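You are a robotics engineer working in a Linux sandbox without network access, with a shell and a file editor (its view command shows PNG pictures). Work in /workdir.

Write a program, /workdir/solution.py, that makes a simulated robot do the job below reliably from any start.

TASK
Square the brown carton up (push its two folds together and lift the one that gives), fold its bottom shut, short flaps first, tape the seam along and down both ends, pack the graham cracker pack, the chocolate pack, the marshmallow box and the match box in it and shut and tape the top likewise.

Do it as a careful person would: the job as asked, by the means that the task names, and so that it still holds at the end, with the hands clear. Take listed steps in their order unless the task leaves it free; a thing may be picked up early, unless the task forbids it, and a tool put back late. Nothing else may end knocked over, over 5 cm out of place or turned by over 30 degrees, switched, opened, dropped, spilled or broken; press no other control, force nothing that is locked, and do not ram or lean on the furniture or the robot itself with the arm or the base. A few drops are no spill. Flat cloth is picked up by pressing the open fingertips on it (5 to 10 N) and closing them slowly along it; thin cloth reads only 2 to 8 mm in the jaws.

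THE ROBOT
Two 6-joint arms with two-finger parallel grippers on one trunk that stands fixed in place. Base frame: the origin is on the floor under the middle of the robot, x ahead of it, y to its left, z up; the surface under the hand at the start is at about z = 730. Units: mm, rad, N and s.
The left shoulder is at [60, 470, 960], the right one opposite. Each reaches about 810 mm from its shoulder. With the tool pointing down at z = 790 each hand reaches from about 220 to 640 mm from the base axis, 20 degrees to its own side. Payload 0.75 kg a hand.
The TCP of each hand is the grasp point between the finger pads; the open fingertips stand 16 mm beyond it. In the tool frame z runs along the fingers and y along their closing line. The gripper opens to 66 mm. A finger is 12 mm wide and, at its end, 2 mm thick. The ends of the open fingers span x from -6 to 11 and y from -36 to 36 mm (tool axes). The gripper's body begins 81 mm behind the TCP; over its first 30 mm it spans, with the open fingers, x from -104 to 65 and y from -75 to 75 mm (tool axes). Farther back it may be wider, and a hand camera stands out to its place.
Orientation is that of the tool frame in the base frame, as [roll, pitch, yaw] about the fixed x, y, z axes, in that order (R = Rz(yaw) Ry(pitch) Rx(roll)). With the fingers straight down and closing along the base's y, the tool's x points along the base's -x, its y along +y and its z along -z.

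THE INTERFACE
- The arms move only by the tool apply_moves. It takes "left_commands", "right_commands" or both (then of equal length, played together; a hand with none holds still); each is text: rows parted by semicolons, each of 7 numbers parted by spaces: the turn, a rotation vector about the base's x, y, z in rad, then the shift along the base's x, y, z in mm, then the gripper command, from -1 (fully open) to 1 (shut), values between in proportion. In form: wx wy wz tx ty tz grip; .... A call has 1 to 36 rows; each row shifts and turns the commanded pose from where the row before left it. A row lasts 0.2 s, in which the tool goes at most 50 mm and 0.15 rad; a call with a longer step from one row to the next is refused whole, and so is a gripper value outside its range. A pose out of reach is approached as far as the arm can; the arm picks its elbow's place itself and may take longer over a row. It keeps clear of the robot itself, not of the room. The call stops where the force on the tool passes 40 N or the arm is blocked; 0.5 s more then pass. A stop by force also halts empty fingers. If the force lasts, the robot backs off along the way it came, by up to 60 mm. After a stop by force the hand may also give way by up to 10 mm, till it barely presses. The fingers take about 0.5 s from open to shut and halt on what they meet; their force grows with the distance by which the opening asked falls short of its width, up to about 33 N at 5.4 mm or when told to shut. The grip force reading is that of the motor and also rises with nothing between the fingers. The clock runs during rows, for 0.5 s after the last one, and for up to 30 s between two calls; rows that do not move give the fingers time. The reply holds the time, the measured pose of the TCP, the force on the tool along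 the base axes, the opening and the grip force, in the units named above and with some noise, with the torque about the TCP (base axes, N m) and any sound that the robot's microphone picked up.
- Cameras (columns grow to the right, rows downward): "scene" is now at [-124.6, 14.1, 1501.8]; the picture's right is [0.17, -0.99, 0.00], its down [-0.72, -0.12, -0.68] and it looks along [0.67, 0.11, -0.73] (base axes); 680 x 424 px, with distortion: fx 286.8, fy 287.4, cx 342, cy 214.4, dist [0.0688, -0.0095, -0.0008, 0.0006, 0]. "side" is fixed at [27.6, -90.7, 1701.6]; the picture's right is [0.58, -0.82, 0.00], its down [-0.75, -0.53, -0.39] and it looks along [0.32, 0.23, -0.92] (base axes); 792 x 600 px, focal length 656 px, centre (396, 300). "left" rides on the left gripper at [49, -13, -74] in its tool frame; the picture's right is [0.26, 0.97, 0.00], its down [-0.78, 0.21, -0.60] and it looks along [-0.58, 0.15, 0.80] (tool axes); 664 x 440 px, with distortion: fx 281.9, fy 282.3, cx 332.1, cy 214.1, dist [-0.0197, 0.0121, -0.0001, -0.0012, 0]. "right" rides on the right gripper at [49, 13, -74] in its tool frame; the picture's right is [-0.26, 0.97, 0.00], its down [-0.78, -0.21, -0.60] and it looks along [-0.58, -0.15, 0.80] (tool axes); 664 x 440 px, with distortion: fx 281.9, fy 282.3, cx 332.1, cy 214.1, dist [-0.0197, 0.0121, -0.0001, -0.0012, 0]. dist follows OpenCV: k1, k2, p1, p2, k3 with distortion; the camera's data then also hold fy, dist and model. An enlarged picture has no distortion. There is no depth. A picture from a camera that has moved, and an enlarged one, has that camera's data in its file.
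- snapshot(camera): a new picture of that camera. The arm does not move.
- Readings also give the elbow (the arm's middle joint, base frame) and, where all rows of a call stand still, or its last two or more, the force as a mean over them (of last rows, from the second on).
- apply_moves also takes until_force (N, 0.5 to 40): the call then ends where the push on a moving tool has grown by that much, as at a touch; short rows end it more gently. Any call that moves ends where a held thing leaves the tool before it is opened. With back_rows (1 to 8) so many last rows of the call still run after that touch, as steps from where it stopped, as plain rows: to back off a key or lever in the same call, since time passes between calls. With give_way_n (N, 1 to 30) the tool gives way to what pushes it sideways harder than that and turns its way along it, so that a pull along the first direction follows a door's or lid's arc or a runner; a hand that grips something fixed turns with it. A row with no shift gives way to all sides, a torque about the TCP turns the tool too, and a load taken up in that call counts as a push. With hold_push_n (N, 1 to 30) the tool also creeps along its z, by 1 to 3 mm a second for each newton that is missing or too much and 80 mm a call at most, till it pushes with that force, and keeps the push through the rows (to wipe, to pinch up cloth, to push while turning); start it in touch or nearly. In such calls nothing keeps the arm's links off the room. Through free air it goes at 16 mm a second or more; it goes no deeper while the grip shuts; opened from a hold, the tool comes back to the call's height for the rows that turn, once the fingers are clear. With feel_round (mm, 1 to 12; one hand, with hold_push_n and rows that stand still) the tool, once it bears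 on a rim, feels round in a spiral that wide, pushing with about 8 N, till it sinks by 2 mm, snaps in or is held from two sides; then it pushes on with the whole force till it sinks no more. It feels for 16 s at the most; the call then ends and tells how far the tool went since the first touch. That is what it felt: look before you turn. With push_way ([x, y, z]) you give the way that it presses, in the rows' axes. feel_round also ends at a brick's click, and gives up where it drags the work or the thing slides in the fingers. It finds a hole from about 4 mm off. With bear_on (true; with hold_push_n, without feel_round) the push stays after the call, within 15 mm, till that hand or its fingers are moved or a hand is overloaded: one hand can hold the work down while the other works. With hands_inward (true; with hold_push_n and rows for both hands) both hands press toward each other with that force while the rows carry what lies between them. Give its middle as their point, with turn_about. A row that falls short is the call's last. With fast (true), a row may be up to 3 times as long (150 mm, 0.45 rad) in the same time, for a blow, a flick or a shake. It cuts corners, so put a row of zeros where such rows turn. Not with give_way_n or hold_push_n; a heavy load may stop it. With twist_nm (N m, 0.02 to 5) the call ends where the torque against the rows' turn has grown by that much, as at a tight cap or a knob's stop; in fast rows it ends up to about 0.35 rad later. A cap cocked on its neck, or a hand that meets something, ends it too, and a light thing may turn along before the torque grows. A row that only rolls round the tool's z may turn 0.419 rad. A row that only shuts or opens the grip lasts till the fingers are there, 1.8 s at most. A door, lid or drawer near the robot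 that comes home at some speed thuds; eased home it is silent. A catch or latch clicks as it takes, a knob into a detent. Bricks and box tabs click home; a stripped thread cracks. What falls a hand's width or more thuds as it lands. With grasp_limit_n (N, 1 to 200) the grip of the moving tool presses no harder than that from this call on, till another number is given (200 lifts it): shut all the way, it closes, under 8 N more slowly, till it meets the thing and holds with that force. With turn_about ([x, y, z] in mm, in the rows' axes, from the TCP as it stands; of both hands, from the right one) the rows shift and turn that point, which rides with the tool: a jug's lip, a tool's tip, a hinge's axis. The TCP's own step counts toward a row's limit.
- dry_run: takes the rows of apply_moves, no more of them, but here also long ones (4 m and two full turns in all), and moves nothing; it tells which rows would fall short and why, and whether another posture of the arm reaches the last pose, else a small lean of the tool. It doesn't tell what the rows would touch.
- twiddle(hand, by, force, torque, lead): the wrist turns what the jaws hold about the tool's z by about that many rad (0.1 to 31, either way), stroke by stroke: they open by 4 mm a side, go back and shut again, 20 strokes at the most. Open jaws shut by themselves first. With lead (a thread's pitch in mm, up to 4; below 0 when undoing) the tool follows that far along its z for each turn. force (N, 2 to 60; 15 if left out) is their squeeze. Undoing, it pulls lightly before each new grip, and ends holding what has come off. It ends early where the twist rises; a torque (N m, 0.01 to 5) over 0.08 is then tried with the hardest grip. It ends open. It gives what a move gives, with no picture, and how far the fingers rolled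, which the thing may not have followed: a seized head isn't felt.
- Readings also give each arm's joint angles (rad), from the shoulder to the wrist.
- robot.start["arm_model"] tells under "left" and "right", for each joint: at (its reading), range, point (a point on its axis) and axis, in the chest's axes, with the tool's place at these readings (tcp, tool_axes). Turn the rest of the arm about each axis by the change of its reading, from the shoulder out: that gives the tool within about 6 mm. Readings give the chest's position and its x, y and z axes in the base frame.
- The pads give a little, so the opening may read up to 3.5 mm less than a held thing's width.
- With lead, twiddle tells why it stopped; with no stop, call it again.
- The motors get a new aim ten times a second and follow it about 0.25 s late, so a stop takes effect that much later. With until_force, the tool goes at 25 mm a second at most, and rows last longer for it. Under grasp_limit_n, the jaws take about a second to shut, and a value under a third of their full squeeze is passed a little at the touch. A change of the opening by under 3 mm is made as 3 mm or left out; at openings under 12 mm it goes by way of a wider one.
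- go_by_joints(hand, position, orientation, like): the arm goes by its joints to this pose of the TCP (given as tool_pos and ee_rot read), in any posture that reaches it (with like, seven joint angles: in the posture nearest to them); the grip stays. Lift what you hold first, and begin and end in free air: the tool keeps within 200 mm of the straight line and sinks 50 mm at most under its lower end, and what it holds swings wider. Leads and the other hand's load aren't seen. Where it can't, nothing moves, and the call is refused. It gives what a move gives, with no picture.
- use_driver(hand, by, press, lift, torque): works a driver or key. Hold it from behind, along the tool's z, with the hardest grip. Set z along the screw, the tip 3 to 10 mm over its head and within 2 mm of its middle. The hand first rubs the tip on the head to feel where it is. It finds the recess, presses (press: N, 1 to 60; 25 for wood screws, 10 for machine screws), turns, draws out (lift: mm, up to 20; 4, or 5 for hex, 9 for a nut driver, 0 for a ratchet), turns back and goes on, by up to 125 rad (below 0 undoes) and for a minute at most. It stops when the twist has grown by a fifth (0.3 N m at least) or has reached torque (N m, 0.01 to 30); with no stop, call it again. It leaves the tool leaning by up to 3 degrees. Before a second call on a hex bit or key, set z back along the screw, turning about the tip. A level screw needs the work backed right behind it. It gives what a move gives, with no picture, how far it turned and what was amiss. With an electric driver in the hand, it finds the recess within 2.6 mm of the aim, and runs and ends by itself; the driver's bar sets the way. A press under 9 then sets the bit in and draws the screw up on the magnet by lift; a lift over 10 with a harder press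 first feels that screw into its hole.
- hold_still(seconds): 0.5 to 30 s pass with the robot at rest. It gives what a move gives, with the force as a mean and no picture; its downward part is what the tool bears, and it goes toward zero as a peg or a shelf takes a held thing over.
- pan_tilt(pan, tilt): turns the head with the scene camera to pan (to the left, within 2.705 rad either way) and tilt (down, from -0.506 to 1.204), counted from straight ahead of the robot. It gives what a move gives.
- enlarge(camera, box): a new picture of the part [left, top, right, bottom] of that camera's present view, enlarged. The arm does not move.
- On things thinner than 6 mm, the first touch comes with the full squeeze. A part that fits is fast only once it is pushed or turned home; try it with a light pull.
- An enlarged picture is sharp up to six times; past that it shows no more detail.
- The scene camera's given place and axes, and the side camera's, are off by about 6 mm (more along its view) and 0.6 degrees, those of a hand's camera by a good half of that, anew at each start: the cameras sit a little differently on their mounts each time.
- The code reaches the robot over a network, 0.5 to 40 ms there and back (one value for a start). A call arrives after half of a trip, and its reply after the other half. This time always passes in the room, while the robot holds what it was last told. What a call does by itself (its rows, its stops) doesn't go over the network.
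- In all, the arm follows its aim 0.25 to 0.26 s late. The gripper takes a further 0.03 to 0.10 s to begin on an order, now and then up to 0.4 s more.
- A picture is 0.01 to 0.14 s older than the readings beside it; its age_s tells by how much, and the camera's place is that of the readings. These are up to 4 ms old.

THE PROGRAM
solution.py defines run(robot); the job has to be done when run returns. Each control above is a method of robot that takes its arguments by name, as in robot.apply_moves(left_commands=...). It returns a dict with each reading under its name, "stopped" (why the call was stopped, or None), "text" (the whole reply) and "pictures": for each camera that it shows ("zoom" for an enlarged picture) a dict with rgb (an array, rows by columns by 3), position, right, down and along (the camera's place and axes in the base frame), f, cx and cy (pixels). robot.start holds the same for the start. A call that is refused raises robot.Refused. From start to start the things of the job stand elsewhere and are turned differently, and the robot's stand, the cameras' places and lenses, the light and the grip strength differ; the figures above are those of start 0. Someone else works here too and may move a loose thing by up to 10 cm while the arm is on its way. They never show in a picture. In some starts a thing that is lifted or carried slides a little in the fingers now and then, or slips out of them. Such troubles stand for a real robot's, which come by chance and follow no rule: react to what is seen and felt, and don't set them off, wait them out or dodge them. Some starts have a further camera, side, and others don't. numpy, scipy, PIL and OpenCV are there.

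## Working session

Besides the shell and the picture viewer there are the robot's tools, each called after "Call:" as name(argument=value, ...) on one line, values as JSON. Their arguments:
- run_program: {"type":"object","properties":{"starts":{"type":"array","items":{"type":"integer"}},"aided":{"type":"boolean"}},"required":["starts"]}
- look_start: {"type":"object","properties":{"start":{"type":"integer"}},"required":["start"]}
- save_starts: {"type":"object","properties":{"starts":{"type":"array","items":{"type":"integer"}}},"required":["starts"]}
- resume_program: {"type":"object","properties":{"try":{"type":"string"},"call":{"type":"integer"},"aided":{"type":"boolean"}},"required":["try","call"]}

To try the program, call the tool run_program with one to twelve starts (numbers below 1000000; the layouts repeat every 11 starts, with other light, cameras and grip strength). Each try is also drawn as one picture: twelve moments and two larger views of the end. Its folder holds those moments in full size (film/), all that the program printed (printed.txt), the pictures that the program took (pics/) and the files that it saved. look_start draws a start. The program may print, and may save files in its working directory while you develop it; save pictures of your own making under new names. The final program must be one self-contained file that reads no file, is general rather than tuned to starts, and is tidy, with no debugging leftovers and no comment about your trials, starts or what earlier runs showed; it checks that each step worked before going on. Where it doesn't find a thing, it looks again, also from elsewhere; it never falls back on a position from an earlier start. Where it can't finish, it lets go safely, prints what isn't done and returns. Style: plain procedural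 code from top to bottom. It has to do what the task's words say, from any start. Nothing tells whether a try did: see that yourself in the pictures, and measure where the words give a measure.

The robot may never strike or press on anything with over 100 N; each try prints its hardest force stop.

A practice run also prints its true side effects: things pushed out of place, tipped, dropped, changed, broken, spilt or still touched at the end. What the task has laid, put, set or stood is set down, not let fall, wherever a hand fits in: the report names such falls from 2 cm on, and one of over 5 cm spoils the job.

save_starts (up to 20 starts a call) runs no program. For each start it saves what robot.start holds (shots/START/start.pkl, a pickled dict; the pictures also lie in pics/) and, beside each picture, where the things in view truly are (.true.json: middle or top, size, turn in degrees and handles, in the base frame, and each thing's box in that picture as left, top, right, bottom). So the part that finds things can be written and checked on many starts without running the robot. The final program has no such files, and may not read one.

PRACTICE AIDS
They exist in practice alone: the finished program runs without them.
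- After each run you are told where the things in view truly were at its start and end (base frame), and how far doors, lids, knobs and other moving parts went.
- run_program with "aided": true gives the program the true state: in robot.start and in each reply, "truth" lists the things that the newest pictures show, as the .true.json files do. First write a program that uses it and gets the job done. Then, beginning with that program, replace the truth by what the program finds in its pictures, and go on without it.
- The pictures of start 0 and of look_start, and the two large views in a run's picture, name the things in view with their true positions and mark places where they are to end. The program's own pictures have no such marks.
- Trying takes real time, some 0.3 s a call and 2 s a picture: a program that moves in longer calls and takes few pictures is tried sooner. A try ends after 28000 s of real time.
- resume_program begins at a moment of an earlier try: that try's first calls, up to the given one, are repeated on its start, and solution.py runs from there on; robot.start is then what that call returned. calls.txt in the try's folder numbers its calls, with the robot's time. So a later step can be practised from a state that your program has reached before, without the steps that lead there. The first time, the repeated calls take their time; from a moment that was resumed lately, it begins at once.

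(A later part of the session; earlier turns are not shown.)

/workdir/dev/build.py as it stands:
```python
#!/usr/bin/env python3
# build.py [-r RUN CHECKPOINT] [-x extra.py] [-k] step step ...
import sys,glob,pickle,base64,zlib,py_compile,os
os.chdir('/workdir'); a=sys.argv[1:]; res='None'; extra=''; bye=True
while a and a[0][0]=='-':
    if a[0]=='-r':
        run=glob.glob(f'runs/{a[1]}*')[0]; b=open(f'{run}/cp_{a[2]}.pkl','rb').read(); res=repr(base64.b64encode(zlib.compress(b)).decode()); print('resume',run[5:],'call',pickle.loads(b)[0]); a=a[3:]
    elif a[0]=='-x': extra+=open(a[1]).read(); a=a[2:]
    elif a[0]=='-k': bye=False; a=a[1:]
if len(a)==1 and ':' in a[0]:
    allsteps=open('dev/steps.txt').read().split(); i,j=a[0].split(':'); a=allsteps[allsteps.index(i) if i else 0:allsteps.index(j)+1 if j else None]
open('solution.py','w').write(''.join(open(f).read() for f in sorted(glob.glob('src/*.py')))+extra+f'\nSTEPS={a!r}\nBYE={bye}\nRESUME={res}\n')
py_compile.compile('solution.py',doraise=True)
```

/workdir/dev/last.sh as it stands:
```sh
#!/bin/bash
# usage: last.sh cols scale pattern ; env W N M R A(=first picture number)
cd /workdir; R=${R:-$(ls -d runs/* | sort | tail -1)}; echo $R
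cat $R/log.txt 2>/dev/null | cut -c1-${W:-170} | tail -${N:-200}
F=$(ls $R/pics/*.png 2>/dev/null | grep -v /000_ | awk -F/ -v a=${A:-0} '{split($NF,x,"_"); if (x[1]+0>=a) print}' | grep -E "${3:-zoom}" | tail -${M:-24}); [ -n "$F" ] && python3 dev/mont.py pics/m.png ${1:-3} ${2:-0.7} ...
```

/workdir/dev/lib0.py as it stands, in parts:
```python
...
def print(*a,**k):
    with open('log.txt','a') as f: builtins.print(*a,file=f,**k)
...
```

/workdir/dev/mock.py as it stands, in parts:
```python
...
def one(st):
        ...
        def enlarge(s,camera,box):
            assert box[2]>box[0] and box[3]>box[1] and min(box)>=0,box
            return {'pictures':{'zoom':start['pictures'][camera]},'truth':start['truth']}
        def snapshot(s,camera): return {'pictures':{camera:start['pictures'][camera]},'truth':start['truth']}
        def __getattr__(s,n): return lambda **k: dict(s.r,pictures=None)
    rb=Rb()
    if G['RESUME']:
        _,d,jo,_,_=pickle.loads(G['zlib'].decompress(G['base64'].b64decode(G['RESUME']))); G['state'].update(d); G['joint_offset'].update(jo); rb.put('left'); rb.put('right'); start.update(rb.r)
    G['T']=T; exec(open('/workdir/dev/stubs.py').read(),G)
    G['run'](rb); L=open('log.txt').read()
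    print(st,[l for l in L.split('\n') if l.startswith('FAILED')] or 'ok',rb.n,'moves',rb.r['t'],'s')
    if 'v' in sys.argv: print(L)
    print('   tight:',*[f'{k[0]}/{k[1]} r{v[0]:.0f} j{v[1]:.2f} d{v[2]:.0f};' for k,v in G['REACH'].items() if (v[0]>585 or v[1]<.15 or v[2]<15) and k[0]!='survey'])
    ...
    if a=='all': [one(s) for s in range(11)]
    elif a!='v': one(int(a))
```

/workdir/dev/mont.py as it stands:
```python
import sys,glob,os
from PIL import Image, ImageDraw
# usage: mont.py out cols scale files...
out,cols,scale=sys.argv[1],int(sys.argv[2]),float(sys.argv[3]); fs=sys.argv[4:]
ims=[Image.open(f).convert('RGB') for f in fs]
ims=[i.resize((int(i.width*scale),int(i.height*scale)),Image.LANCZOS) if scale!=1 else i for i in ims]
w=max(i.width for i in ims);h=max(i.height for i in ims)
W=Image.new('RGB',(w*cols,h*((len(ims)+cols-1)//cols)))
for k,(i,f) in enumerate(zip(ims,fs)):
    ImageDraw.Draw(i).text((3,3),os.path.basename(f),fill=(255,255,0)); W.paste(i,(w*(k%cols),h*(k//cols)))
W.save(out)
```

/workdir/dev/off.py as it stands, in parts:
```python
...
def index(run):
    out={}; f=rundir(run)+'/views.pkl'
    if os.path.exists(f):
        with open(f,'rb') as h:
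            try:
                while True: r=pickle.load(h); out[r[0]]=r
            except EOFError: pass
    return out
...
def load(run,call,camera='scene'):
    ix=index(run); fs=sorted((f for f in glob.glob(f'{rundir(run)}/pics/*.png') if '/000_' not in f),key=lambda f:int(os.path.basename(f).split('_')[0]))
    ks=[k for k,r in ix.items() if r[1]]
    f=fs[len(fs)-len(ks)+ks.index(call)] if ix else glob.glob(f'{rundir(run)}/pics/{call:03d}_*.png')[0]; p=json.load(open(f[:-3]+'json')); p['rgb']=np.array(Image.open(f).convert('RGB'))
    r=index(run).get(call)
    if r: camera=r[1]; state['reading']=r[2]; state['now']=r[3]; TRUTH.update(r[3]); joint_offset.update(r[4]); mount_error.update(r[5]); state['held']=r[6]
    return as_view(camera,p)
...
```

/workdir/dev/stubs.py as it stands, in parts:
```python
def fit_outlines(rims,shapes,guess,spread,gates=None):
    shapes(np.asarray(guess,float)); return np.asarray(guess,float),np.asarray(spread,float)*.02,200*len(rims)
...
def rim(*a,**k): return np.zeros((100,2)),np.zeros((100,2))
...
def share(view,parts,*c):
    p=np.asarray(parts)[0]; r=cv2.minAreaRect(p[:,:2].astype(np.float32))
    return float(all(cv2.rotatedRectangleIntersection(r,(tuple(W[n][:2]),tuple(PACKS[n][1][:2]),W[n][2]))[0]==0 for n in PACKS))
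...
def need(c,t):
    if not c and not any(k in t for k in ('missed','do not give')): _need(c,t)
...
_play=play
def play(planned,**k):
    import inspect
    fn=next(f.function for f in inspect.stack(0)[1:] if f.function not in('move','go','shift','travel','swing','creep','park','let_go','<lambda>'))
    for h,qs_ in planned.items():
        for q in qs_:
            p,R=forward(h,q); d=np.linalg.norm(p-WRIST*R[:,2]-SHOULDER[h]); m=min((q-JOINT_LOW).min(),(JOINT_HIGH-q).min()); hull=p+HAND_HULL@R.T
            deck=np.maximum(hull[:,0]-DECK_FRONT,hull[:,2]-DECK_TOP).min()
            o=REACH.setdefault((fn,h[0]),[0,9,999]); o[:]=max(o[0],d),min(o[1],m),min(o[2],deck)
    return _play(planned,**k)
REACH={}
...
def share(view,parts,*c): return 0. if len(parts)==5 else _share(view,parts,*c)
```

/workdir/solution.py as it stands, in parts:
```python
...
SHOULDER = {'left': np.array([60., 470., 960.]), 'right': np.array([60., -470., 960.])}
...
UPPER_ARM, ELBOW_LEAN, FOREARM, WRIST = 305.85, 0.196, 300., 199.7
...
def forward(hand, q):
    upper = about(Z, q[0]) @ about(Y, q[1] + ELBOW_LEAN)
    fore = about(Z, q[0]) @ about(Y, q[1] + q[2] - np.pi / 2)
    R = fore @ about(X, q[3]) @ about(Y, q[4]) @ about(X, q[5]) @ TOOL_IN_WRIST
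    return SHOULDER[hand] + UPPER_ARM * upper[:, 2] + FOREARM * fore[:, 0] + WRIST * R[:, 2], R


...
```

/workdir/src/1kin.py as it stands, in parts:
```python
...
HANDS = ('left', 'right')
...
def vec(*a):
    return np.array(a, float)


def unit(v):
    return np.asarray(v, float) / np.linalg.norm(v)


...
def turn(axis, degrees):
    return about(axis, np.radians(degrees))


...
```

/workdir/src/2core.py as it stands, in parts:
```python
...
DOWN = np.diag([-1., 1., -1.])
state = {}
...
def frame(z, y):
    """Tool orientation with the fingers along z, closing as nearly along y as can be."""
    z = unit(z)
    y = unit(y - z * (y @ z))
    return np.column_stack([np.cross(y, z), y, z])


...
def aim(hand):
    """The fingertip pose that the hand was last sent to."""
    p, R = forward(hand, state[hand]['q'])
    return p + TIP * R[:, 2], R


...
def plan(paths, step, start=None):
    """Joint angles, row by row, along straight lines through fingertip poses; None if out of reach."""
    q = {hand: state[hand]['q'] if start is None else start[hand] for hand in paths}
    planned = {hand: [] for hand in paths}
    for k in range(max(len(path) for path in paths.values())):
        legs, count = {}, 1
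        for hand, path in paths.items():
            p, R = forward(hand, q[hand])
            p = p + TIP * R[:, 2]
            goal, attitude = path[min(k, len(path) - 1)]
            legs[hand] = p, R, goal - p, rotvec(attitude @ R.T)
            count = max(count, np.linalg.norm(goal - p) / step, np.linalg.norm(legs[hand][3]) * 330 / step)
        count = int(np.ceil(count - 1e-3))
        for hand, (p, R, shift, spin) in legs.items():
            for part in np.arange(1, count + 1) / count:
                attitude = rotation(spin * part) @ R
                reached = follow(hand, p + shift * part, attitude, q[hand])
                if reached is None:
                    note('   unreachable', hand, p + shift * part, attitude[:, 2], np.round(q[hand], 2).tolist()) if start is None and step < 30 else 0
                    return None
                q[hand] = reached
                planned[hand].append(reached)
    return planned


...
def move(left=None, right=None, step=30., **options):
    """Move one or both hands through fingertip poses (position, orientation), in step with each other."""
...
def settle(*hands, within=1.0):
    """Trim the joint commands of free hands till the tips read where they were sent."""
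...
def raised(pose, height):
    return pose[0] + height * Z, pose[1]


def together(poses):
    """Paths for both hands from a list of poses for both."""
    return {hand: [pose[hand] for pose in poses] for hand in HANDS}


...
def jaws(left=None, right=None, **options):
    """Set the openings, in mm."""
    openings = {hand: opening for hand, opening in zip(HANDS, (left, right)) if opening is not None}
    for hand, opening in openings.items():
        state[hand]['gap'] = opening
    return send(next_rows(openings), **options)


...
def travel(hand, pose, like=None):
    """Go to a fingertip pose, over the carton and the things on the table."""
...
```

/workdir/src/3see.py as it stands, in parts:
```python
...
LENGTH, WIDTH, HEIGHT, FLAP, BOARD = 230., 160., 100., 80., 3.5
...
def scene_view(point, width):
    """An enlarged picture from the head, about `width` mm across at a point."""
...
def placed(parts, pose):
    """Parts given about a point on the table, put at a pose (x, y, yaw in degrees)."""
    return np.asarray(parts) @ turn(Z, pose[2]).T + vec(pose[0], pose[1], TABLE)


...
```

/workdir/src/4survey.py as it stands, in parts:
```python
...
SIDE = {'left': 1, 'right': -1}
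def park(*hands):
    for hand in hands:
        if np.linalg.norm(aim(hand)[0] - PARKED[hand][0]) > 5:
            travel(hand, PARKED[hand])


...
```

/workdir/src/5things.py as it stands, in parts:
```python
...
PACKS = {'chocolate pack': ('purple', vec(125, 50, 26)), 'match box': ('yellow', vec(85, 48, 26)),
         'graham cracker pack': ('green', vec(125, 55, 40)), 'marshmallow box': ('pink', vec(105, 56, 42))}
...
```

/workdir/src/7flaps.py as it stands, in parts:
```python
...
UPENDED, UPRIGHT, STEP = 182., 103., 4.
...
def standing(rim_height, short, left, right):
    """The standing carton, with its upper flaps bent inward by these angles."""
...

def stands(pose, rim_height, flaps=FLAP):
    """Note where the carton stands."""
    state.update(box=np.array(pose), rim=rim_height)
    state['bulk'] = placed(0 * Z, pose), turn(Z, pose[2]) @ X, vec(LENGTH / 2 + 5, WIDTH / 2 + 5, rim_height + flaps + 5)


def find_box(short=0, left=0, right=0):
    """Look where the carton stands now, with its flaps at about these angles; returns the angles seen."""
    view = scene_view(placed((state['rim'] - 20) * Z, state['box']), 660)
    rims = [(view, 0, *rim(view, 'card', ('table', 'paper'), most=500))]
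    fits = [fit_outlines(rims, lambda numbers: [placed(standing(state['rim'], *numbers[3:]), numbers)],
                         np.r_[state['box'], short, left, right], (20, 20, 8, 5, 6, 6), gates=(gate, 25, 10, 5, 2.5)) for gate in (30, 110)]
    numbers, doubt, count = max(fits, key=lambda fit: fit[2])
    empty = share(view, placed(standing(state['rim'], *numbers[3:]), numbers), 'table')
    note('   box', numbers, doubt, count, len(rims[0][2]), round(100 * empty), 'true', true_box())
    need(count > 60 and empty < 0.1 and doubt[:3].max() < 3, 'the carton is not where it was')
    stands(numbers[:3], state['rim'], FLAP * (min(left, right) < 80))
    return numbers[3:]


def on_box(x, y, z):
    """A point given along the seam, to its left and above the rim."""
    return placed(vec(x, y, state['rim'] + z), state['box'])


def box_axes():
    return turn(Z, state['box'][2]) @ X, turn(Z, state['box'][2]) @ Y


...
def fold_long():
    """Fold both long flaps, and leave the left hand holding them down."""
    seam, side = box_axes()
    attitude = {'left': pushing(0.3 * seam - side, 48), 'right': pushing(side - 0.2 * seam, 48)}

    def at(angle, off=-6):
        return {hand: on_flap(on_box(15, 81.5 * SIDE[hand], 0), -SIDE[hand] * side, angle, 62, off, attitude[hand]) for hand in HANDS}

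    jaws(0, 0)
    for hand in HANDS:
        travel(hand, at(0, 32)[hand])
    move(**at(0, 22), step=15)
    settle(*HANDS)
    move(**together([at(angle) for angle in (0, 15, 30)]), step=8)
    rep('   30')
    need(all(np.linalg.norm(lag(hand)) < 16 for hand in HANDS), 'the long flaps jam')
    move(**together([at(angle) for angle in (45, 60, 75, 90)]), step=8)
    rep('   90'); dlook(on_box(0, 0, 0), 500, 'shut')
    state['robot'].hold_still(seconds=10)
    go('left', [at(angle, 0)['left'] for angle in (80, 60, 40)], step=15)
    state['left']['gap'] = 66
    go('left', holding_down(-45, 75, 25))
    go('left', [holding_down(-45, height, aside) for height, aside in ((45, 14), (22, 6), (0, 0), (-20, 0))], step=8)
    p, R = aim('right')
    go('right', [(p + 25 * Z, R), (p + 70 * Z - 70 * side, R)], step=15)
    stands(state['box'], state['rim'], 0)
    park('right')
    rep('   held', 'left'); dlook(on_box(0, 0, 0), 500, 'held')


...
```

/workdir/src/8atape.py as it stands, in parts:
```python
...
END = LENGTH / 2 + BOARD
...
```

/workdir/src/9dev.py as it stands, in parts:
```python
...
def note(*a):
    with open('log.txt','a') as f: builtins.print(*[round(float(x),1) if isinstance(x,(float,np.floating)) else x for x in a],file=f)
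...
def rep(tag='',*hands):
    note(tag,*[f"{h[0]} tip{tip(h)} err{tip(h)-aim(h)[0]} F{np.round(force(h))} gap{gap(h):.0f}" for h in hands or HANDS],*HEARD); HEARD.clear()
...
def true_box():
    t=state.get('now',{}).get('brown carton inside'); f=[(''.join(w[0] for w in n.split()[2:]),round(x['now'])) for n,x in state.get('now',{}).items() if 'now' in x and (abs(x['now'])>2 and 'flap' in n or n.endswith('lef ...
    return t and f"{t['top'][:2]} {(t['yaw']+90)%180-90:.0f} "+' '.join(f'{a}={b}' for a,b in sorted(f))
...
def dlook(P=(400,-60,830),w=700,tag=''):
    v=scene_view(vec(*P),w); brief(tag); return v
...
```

```bash
cd /workdir
python3 - <<'E'
s=open('src/7flaps.py').read()
a=s.index("def find_box("); b=s.index("def on_box")
s=s[:a]+'''def see_carton(shape, guess, spread, height):
    """Fit the numbers of a shape of the carton, the first three of which are its pose, to a new picture."""
    view = scene_view(placed(height * Z, guess), 680)
    rims = [(view, 0, *rim(view, 'card', ('table', 'paper'), most=500))]
    fits = [fit_outlines(rims, lambda numbers: [placed(shape(*numbers[3:]), numbers)], guess, spread, gates=(gate, 25, 10, 5, 2.5))
            for gate in (30, 110)]
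    numbers, doubt, count = max(fits, key=lambda fit: fit[2])
    empty = share(view, placed(shape(*numbers[3:]), numbers), 'table')
    note('   box', numbers, doubt, count, len(rims[0][2]), round(100 * empty), 'true', true_box())
    need(count > 60 and empty < 0.1 and doubt[:3].max() < 3, 'the carton is not where it was')
    return numbers


def find_box(short=0, left=0, right=0):
    """Look where the carton stands now, with its flaps at about these angles."""
    numbers = see_carton(lambda *angles: standing(state['rim'], *angles), np.r_[state['box'], short, left, right],
                         (20, 20, 8, 5, 6, 6), state['rim'] - 20)
    stands(numbers[:3], state['rim'], numbers[4:])


'''+s[b:]
a=s.index("def stands("); b=s.index("def see_carton")
s=s[:a]+'''def stands(pose, rim_height, angles=(0, 0)):
    """Note where the carton stands, and how far its left and right long flaps are bent inward."""
    state.update(box=np.array(pose), rim=rim_height, long=dict(zip(HANDS, angles)))
    flare = FLAP * np.sin(np.radians(max(0, -min(angles))))
    size = vec(LENGTH / 2 + 5, WIDTH / 2 + 5 + flare, rim_height + 5 + FLAP * (min(angles) < 80))
    state['bulk'] = placed(0 * Z, pose), turn(Z, pose[2]) @ X, size


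'''+s[b:]
s=s.replace("stands(state['box'], state['rim'], 0)","stands(state['box'], state['rim'], (90, 90))")
open('src/7flaps.py','w').write(s)
E
cat > src/8bturn.py <<'E'


# ---------------------------------------------------------------- turning the carton over

PACKING_STATION = vec(385, 0, 0)
FLARE = -50.


def on_end():
    """The carton on one end with its mouth away from the robot, about the middle of its shut bottom's lower edge."""
    return [np.asarray(part) @ turn(Y, 90).T + END * Z for part in standing(UPRIGHT, 0, 0, 0)]


def quarter_turn(start, end, swung, highest):
    """Clamp the long walls between the backs of the shut fingers, and tip the carton toward the robot.

    `start` and `end` are the middle between the fingers and the carton's yaw: x, y, yaw and height."""
    def clamping(part, half, height=None):
        *pose, level = start + (end - start) * part
        side = turn(Z, pose[2]) @ Y
        back = turn(side, swung - 90 * part) @ Z
        return {hand: (placed(vec(0, SIDE[hand] * half, level if height is None else height), pose),
                       frame(-back - 0.445 * SIDE[hand] * side, -side)) for hand in HANDS}

    def excess():
        return (lag('right') - lag('left')) @ unit(aim('left')[0] - aim('right')[0]) - 13

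    jaws(0, 0)
    for hand in HANDS:
        travel(hand, clamping(0, 130)[hand])
    move(**clamping(0, 98), step=15)
    settle(*HANDS)
    half = 94
    while excess() < 0:
        half -= 2
        need(half > 66 and move(**clamping(0, half), step=4), 'the hands do not get hold of the carton')
    rep('   clamped %.0f' % half)
    move(**clamping(0, half, highest), step=10)
    for part in np.linspace(0, 1, 5)[1:]:
        move(**clamping(part, half, highest), step=16)
        rep('   %.2f %.1f' % (part, half)); dlook((380, -50, 880), 600)
        need(excess() > -9, 'the carton slipped from the hands')
        half += np.clip(excess(), -6, 6) / 2
    move(**clamping(1, half, end[3] + 20), step=10)
    move(**clamping(1, half, end[3] - 3), step=4)
    rep('   down')
    move(**together([clamping(1, 105), clamping(1, 135)]), step=8)
    move(**clamping(0.75, 170, 240))
    park(*HANDS)


def turn_over():
    find_box(90, 90, 90)
    quarter_turn(np.r_[state['box'], UPENDED - 56], np.r_[PACKING_STATION, END], 20, 182)
    pose = see_carton(on_end, PACKING_STATION - vec(58, 0, 0), (20, 20, 8), 120)
    state['bulk'] = placed(92 * X, pose), turn(Z, pose[2]) @ X, vec(95, WIDTH / 2 + 5, 2 * END)
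    quarter_turn(np.r_[placed(58 * X, pose)[:2], pose[2], END + 62], np.r_[PACKING_STATION - vec(50, 0, 0), 58], 35, 200)
    stands(PACKING_STATION, UPRIGHT)
    find_box()


def flare():
    """Bend both long flaps outward for good, to make room for the hand."""
    seam, side = box_axes()

    def at(angle, radius=55):
        reach, rise = radius * np.sin(np.radians(angle)), radius * np.cos(np.radians(angle))
        return {hand: (on_box(0, SIDE[hand] * (WIDTH / 2 + 33 + reach), rise), turn(Z, state['box'][2]) @ DOWN) for hand in HANDS}

    jaws(66, 66)
    for hand in HANDS:
        travel(hand, raised(at(-25)[hand], 60))
    move(**at(-25), step=15)
    settle(*HANDS)
    for angles in ((0, 15, 30), (45, 60), (75, 90), (100,)):
        move(**together([at(angle) for angle in angles]), step=8)
        rep('   %d' % angles[-1]); dlook(on_box(0, 0, 0), 600)
    state['robot'].hold_still(seconds=10)
    move(**together([at(angle) for angle in (85, 70, 55, 35)]), step=10)
    move(**{hand: raised(aim(hand), 70) for hand in HANDS})
    stands(state['box'], UPRIGHT, (FLARE, FLARE))
    park(*HANDS)
    find_box(0, FLARE, FLARE)
E
cat >> dev/stubs.py <<'E'
_lag=lag
def lag(hand):
    import inspect
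    if inspect.stack(0)[1].function=='excess': return -SIDE[hand]*Y*max(0,88-np.linalg.norm(aim('left')[0]-aim('right')[0])/2)
    return _lag(hand)
E
python3 dev/build.py -r 087 tape_seam turn_over flare; python3 -W ignore dev/mock.py 8
```

```text
resume 087_start8 call 327
8 ["FAILED Trouble('a pose is out of reach') move:267 < quarter_turn:1332 < turn_over:1338 < <module>:1"] 19 moves 36.1 s
   tight: quarter_turn/l r601 j0.19 d44; quarter_turn/r r412 j0.07 d44;
```

```bash
cd /workdir; sed -n 1332p solution.py; sed -i 's/if start is None and step < 30 else 0/if start is None and (step < 30 or len(paths) > 1) else 0/' src/2core.py; python3 - <<'E'
s=open('/workdir/dev/stubs.py').read()
s=s.replace("    return _play(planned,**k)","    if 'q' in __import__('sys').argv: note('      ',fn,*[(h[0],round(np.linalg.norm(forward(h,v[-1])[0]-WRIST*forward(h,v[-1])[1][:,2]-SHOULDER[h])),np.round(v[-1],2).tolist()) for h,v in planned.items()])\n    return _play(planned,**k)")
open('/workdir/dev/stubs.py','w').write(s)
E
sed -i "s/elif a!='v'/elif a not in 'vq'/" dev/mock.py; python3 dev/build.py -r 087 tape_seam turn_over flare; python3 -W ignore dev/mock.py 8 v q | grep -v -E "tip\[|  T " | cut -c1-150
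```

```text
    move(**clamping(0.75, 170, 240))
resume 087_start8 call 327
8 ["FAILED Trouble('a pose is out of reach') move:267 < quarter_turn:1332 < turn_over:1338 < <module>:1"] 19 moves 36.1 s
== turn_over call 327 t 0.0
   box [ 362.6 -124.4   -6.9   90.    90.    90. ] [0.4 0.4 0.2 0.1 0.1 0.1] 200 100 0 true [329.0, 2.0] -68 lw=2
       quarter_turn ('l', 559, [-0.77, 0.84, 0.99, -0.55, 1.35, 2.55])
       quarter_turn ('r', 373, [0.34, 0.26, 2.01, 0.61, 1.07, -2.96])
       quarter_turn ('l', 579, [-0.82, 0.94, 0.8, -0.55, 1.41, 2.46]) ('r', 388, [0.42, 0.3, 1.95, 0.62, 1.06, -2.89])
       quarter_turn ('l', 583, [-0.83, 0.96, 0.75, -0.54, 1.42, 2.44]) ('r', 391, [0.43, 0.31, 1.93, 0.63, 1.06, -2.88])
       quarter_turn ('l', 584, [-0.83, 0.97, 0.74, -0.54, 1.43, 2.43]) ('r', 392, [0.43, 0.31, 1.93, 0.63, 1.06, -2.87])
       quarter_turn ('l', 585, [-0.83, 0.98, 0.72, -0.54, 1.43, 2.43]) ('r', 393, [0.44, 0.31, 1.93, 0.63, 1.06, -2.87])
       quarter_turn ('l', 586, [-0.83, 0.98, 0.7, -0.54, 1.44, 2.42]) ('r', 394, [0.44, 0.32, 1.92, 0.63, 1.06, -2.86])
       quarter_turn ('l', 588, [-0.84, 0.99, 0.69, -0.54, 1.45, 2.42]) ('r', 395, [0.45, 0.32, 1.92, 0.63, 1.05, -2.86])
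       quarter_turn ('l', 589, [-0.84, 1.0, 0.67, -0.54, 1.45, 2.41]) ('r', 396, [0.45, 0.32, 1.91, 0.63, 1.05, -2.85])
       quarter_turn ('l', 590, [-0.84, 1.01, 0.65, -0.54, 1.46, 2.4]) ('r', 397, [0.46, 0.32, 1.91, 0.63, 1.05, -2.85])
       quarter_turn ('l', 601, [-0.84, 1.01, 0.46, -0.54, 1.62, 2.3]) ('r', 412, [0.46, 0.22, 1.84, 0.58, 1.19, -2.74])
       quarter_turn ('l', 527, [-0.9, 0.58, 1.23, -0.3, 1.02, 2.46]) ('r', 384, [0.64, 0.1, 1.96, 0.4, 0.8, -2.66])
       quarter_turn ('l', 451, [-0.98, 0.36, 1.66, 0.12, 0.54, 2.23]) ('r', 354, [0.84, 0.06, 2.09, -0.12, 0.4, -2.24])
       quarter_turn ('l', 383, [-1.07, 0.28, 1.97, 1.44, 0.39, 1.04]) ('r', 333, [1.02, 0.14, 2.17, -1.6, 0.39, -0.85])
       quarter_turn ('l', 332, [-1.14, 0.34, 2.18, 2.16, 0.82, 0.39]) ('r', 332, [1.14, 0.34, 2.18, -2.16, 0.82, -0.39])
       quarter_turn ('l', 333, [-1.14, 0.47, 2.18, 2.25, 0.9, 0.25]) ('r', 333, [1.14, 0.47, 2.18, -2.25, 0.9, -0.25])
       quarter_turn ('l', 335, [-1.14, 0.55, 2.17, 2.29, 0.94, 0.19]) ('r', 335, [1.14, 0.55, 2.17, -2.29, 0.94, -0.19])
       quarter_turn ('l', 287, [-1.06, 0.47, 2.35, 2.43, 1.0, 0.07]) ('r', 287, [1.06, 0.47, 2.35, -2.43, 1.0, -0.07])
   unreachable left [384.5 138.8 970. ] [ 0.7 -0.4 -0.6] [-0.94, 0.02, 2.29, 2.02, 0.34, 0.57]
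FAILED Trouble('a pose is out of reach') move:267 < quarter_turn:1332 < turn_over:1338 < <module>:1

   tight: quarter_turn/l r601 j0.19 d44; quarter_turn/r r412 j0.07 d44;
```

```bash
cd /workdir; python3 - <<'E'
s=open('src/8bturn.py').read()
s=s.replace("    move(**clamping(0.75, 170, 240))\n    park(*HANDS)\n","")
s=s.replace("move(**clamping(0, half, highest), step=10)","move(**clamping(0, half, start[3] + 20), step=10)")
s=s.replace("END], 20, 182)\n","""END], 15, 182)
    state['bulk'] = placed(34 * X, PACKING_STATION), X, vec(95, WIDTH / 2 + 5, 2 * END)
    park(*HANDS)
""")
s=s.replace("    stands(PACKING_STATION, UPRIGHT)\n","    stands(PACKING_STATION, UPRIGHT)\n    park(*HANDS)\n")
open('src/8bturn.py','w').write(s)
E
python3 dev/build.py -r 087 tape_seam turn_over flare; python3 -W ignore dev/mock.py 8
```

```text
resume 087_start8 call 327
8 ["FAILED Trouble('a pose is out of reach') move:267 < quarter_turn:1328 < turn_over:1341 < <module>:1"] 42 moves 88.2 s
   tight: quarter_turn/r r548 j0.06 d27;
```

```bash
cd /workdir; python3 -W ignore dev/mock.py 8 v q | grep -v -E "tip\[|  T " | cut -c1-150 | tail -22
```

```text
       turn_over ('l', 369, [0.24, -0.51, 2.03, 0.0, 1.62, 0.24])
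       turn_over ('r', 369, [-0.24, -0.51, 2.03, 0.0, 1.62, -0.24])
   box [327.   0.   0.] [0.4 0.4 0.2] 200 100 0 true [329.0, 2.0] -68 lw=2
       quarter_turn ('l', 518, [-0.52, 0.62, 1.29, -0.66, 1.56, 2.6])
       quarter_turn ('r', 518, [0.52, 0.62, 1.29, 0.66, 1.56, -2.6])
       quarter_turn ('l', 534, [-0.58, 0.68, 1.18, -0.68, 1.57, 2.53]) ('r', 534, [0.58, 0.68, 1.18, 0.68, 1.57, -2.53])
       quarter_turn ('l', 537, [-0.59, 0.69, 1.16, -0.68, 1.57, 2.52]) ('r', 537, [0.59, 0.69, 1.16, 0.68, 1.57, -2.52])
       quarter_turn ('l', 538, [-0.59, 0.69, 1.15, -0.68, 1.57, 2.52]) ('r', 538, [0.59, 0.69, 1.15, 0.68, 1.57, -2.52])
       quarter_turn ('l', 539, [-0.59, 0.7, 1.14, -0.68, 1.57, 2.51]) ('r', 539, [0.59, 0.7, 1.14, 0.68, 1.57, -2.51])
       quarter_turn ('l', 541, [-0.59, 0.7, 1.13, -0.68, 1.57, 2.51]) ('r', 541, [0.59, 0.7, 1.13, 0.68, 1.57, -2.51])
       quarter_turn ('l', 542, [-0.6, 0.71, 1.13, -0.68, 1.57, 2.5]) ('r', 542, [0.6, 0.71, 1.13, 0.68, 1.57, -2.5])
       quarter_turn ('l', 543, [-0.6, 0.71, 1.12, -0.68, 1.58, 2.5]) ('r', 543, [0.6, 0.71, 1.12, 0.68, 1.58, -2.5])
       quarter_turn ('l', 544, [-0.6, 0.72, 1.11, -0.68, 1.58, 2.49]) ('r', 544, [0.6, 0.72, 1.11, 0.68, 1.58, -2.49])
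       quarter_turn ('l', 548, [-0.6, 0.7, 1.07, -0.69, 1.62, 2.46]) ('r', 548, [0.6, 0.7, 1.07, 0.69, 1.62, -2.46])
       quarter_turn ('l', 494, [-0.71, 0.43, 1.43, -0.49, 1.2, 2.55]) ('r', 494, [0.71, 0.43, 1.43, 0.49, 1.2, -2.55])
       quarter_turn ('l', 434, [-0.85, 0.22, 1.74, -0.22, 0.76, 2.46]) ('r', 434, [0.85, 0.22, 1.74, 0.22, 0.76, -2.46])
       quarter_turn ('l', 377, [-1.03, 0.12, 2.0, 0.54, 0.42, 1.81]) ('r', 377, [1.03, 0.12, 2.0, -0.54, 0.42, -1.81])
       quarter_turn ('l', 332, [-1.21, 0.15, 2.18, 1.68, 0.59, 0.74]) ('r', 332, [1.21, 0.15, 2.18, -1.68, 0.59, -0.74])
   unreachable left [335.   81.5 854.9] [ 0.7 -0.4 -0.5] [-1.21, 0.33, 2.22, 1.97, 0.65, 0.38]
FAILED Trouble('a pose is out of reach') move:267 < quarter_turn:1328 < turn_over:1341 < <module>:1

   tight: quarter_turn/r r548 j0.06 d27;
```

```bash
cd /workdir; sed -i 's/np.r_\[PACKING_STATION - vec(50, 0, 0), 58\], 35, 200)/np.r_[PACKING_STATION - vec(30, 0, 0), 58], 35, 200)/' src/8bturn.py; python3 dev/build.py -r 087 tape_seam turn_over flare; python3 -W ignore dev/mock.py 8
```

```text
resume 087_start8 call 327
8 ok 61 moves 137.9 s
   tight: quarter_turn/r r548 j0.06 d19;
```

Call:
resume_program(try="087_start8", call=327, aided=true)

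```text
start 8: the program ran to its end; ended at 765 s after 91 calls; force stops 0; side effects: none; picture: runs/088_start8/film.png
truly, at the start (base frame, mm): brown carton middle [370.0, 19.0, 732.0], turned -68.0 degrees; graham cracker pack middle [284.0, 259.0, 750.0], turned -86.0 degrees; brown carton inside top [329.0, 2.0, 813.0], turned -68.0 degrees; chocolate pack middle [372.0, 323.0, 743.0], turned -87.0 degrees; marshmallow box middle [504.0, 303.0, 751.0], turned -97.0 degrees; match box middle [601.0, 321.0, 743.0], turned -47.0 degrees; brown carton left bottom flap middle [276.0, 18.0, 738.0], turned to 0.0 degrees (shut 90.0, open 0.0); brown carton front bottom flap middle [286.0, -16.0, 732.0], turned to 0.0 degrees (shut 90.0, open 0.0); brown carton left top flap middle [438.0, 85.0, 738.0], turned to 0.0 degrees (shut 90.0, open 0.0); brown carton left wall middle [357.0, 51.0, 738.0], turned to 2.0 degrees (shut 90.0, open 0.0); brown carton back bottom flap middle [347.0, -164.0, 741.0], turned to 0.0 degrees (shut 90.0, open 0.0); brown carton back wall middle [431.0, -129.0, 741.0], turned to 178.0 degrees (shut 90.0, open 0.0); brown carton front top flap middle [455.0, 54.0, 732.0], turned to 0.0 degrees (shut 90.0, open 0.0); brown carton back top flap middle [516.0, -94.0, 741.0], turned to 0.0 degrees (shut 90.0, open 0.0)
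truly, at the end (base frame, mm): brown carton middle [421.0, 82.0, 782.0], turned 0.0 degrees; graham cracker pack middle [284.0, 259.0, 750.0], turned -86.0 degrees; brown carton inside top [420.0, 0.0, 738.0], turned 0.0 degrees; chocolate pack middle [372.0, 323.0, 743.0], turned -87.0 degrees; marshmallow box middle [504.0, 303.0, 751.0], turned -97.0 degrees; match box middle [601.0, 321.0, 743.0], turned -47.0 degrees; red tape gun middle [477.0, -457.0, 759.0], turned 55.0 degrees
truly, parts that move: brown carton left bottom flap turns from 90 (shut) to 0 (open) degrees: 0 at the start, 0 to 90 on the way, 89.9 at the end; brown carton front bottom flap turns from 90 (shut) to 0 (open) degrees: 0 at the start, 0 to 90.3 on the way, 90.2 at the end; brown carton left top flap turns from 90 (shut) to 0 (open) degrees: 0 at the start, 0 to 0 on the way, 0 at the end; brown carton left wall turns from 90 (shut) to 0 (open) degrees: 2 at the start, 2 to 90 on the way, 89.9 at the end; brown carton back bottom flap turns from 90 (shut) to 0 (open) degrees: 0 at the start, 0 to 90.3 on the way, 90.2 at the end; brown carton back wall turns from 90 (shut) to 0 (open) degrees: 178 at the start, 90 to 178 on the way, 90.1 at the end; brown carton front top flap turns from 90 (shut) to 0 (open) degrees: 0 at the start, -99.3 to 0.2 on the way, -58.6 at the end; brown carton back top flap turns from 90 (shut) to 0 (open) degrees: 0 at the start, -102.9 to 2.2 on the way, -60.9 at the end
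```

```bash
cd /workdir; W=200 M=16 dev/last.sh 4 0.5
```

```text
runs/088_start8
== turn_over call 327 t 597.9
   box [ 362.  -124.7   -7.    90.    91.8   90.9] [1.4 0.6 0.4 5.  3.6 2.9] 136 427 1 true [364.0, -121.0] -6 bbf=90 rbf=90
   clamped 76 l tip[382.5 -39.5 855.2] err[11.2  9.7 -0.8] F[-7. 21.  3.] gap0 r tip[ 357.8 -206.6  854.2] err[ 5.  -6.5 -1.8] F[ -6. -14.   5.] gap0
   0.25 76.0 l tip[383.5  -9.  909. ] err[ 8.7  8.9 -3. ] F[ 5.  4. -1.] gap0 r tip[ 365.2 -177.6  906. ] err[ 4.4 -8.4 -6. ] F[ 6. -8. -2.] gap0
   T  C[379, -10, 913] yaw175 tilt90 fbf=90 bbf=90 lbf=90 rbf=90 lw=90
   0.50 78.3 l tip[383.7  21.2 908. ] err[ 5.5  5.4 -4. ] F[ 4.  2. -1.] gap0 r tip[ 372.7 -149.   904.9] err[ 3.9 -8.5 -7.1] F[-0. -6.  2.] gap0
   T  C[378, 20, 909] yaw177 tilt90 fbf=90 bbf=90 lbf=90 rbf=90 lw=90
   0.75 78.8 l tip[387.9  53.6 909.4] err[ 6.2  6.  -2.6] F[3. 5. 0.] gap0 r tip[ 383.3 -117.2  905.5] err[ 6.4 -7.2 -6.5] F[ 0. -8.  2.] gap0
   T  C[383, 52, 906] yaw179 tilt90 fbf=90 bbf=90 lbf=90 rbf=90 lw=90
   1.00 78.9 l tip[391.   85.1 910.3] err[ 6.   6.2 -1.7] F[0. 6. 2.] gap0 r tip[392.  -86.2 907.5] err[ 7.  -7.3 -4.5] F[ -0. -12.   2.] gap0
   T  C[387, 83, 904] yaw-175 tilt90 fbf=90 bbf=90 lbf=90 rbf=90 lw=90
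   down l tip[392.   85.9 850.7] err[7.  6.8 5.2] F[-5. 16. 11.] gap0 r tip[393.7 -86.4 848.2] err[ 8.7 -7.2  2.7] F[ -5. -17.   8.] gap0
   box [337.1  -1.4  -0.3] [0.8 0.5 0.5] 209 352 0 true [343.0, 2.0] 89 
   clamped 76 l tip[400.2  83.2 911.4] err[4.7 8.9 0.9] F[-9. 17.  3.] gap0 r tip[400.4 -85.5 911.1] err[ 5.6 -7.8  0.6] F[ -3. -13.   3.] gap0
   0.25 76.0 l tip[390.   82.6 925.5] err[ 4.6  7.9 -4.5] F[ 6.  3. -1.] gap0 r tip[391.7 -86.5 925.5] err[ 6.9 -9.2 -4.5] F[ 6. -4. -1.] gap0
   T  C[407, 81, 864] yaw0 tilt90 lw=90 lbf=90 fbf=90 bbf=90 rbf=90
   0.50 78.0 l tip[378.3  83.5 925.6] err[ 3.1  6.3 -4.4] F[ 5.  3. -0.] gap0 r tip[379.9 -85.7 926.2] err[ 5.1 -6.8 -3.8] F[ 5. -3.  0.] gap0
   T  C[416, 82, 874] yaw0 tilt90 lw=90 fbf=90 bbf=90 rbf=90
   0.75 78.1 l tip[368.5  84.2 925.4] err[ 3.4  6.5 -4.6] F[ 4.  3. -2.] gap0 r tip[370.5 -86.1 924.1] err[ 5.6 -7.6 -5.9] F[ 4. -3. -0.] gap0
   T  C[397, 81, 863] yaw-1 tilt90 lw=90 bbf=90 fbf=90 rbf=90
   1.00 78.6 l tip[358.9  84.2 925.9] err[ 3.9  5.6 -4.1] F[1. 7. 2.] gap0 r tip[361.7 -86.9 924.2] err[ 6.7 -8.2 -5.8] F[ 2. -7.  2.] gap0
   T  C[391, 81, 854] yaw-1 tilt90 lw=90 bbf=90 fbf=90 rbf=90
   down l tip[361.2  86.5 786.9] err[6.2 7.4 1.9] F[-6. 21. 12.] gap0 r tip[363.4 -85.3 786.1] err[ 8.4 -6.2  1.1] F[ -3. -17.  11.] gap0
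   box [425.4  -0.9   0.1   1.8   0.3  -0.6] [0.7 0.9 0.3 1.6 0.7 0.6] 264 455 0 true [424.0, 1.0] 0 
== flare call 394 t 720.2
   30 l tip[419.5 129.8 884.9] err[-5.6 -9.8  4.3] F[  5. -12.   0.] gap66 r tip[ 419.9 -130.3  883.7] err[-5.8 11.1  3. ] F[ 6. 13.  1.] gap66
   T  C[419, 82, 782] yaw0 tilt90 btf=-18 ftf=-19 bbf=90 fbf=90 lw=90 rbf=90
   60 l tip[420.4 150.5 873. ] err[-4.7 -9.2 12.5] F[ 2. -7.  6.] gap66 r tip[ 421.3 -149.2  872.2] err[-4.3 12.3 11.7] F[1. 7. 7.] gap66
   T  C[419, 82, 782] yaw0 tilt90 btf=-42 ftf=-43 bbf=90 fbf=90 lw=90 rbf=90
   90 l tip[423.1 164.6 837.9] err[-2.  -2.5  4.9] F[-2. -1.  8.] gap66 r tip[ 424.  -164.7  836.5] err[-1.7  4.2  3.5] F[-3.  1.  8.] gap66
   T  C[419, 82, 782] yaw0 tilt90 btf=-88 ftf=-86 bbf=90 fbf=90 rbf=90 lw=90
   100 l tip[423.6 164.7 828.1] err[-1.6 -1.6  4.6] F[-1.  0.  6.] gap66 r tip[ 424.5 -164.5  825.9] err[-1.2  3.6  2.5] F[-2.  2.  8.] gap66
   T  C[420, 82, 782] yaw0 tilt90 btf=-101 ftf=-97 bbf=90 fbf=90 rbf=90 lw=90
   box [421.5   0.1  -0.9   1.6 -57.6 -61.8] [0.8 0.7 0.3 2.  1.4 1.9] 217 455 0 true [420.0, 0.0] 0 
== end call 417 t 761.8
```

View /workdir/pics/m.png

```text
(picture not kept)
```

```bash
cd /workdir
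cat > /tmp/t2.py <<'E'
exec(open('/workdir/dev/off.py').read())
for st in range(11):
    T={}
    for f in glob.glob(f'/workdir/shots/{st}/pics/*.true.json'):
        for t in json.load(open(f))['things']: T[t['name']]=t
    print(st,' | '.join('%s %4d %4d %4d'%(n[:4],*T[n]['centre'][:2],T[n]['yaw']) for n in PACKS))
E
python3 -W ignore /tmp/t2.py
```

```text
0 choc  383  172  -79 | matc  539  140  140 | grah  295  337  -72 | mars  476  308 -150
1 choc  549  248  -86 | matc  658  205  140 | grah  358  307  100 | mars  448  300  -83
2 choc  403  165  -96 | matc  525   90   -6 | grah  489  311   13 | mars  642  262   76
3 choc  413  215  -90 | matc  585  124   83 | grah  323  296  -99 | mars  534  270 -111
4 choc  407  206  -97 | matc  576  170   37 | grah  306  280 -117 | mars  530  290   20
5 choc  334  307  -88 | matc  454  224    7 | grah  233  279  -79 | mars  490  386 -136
6 choc  344  247  -94 | matc  576  254   98 | grah  253  255  -87 | mars  470  338  -94
7 choc  395  224  -94 | matc  597  215   84 | grah  288  284  -83 | mars  477  292   84
8 choc  372  323  -87 | matc  601  321  -47 | grah  284  259  -86 | mars  504  303  -97
9 choc  377  244  -89 | matc  540   73   76 | grah  296  313   79 | mars  545  270  -63
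10 choc  426  298   97 | matc  670  260   36 | grah  320  268   77 | mars  516  245  -89
```

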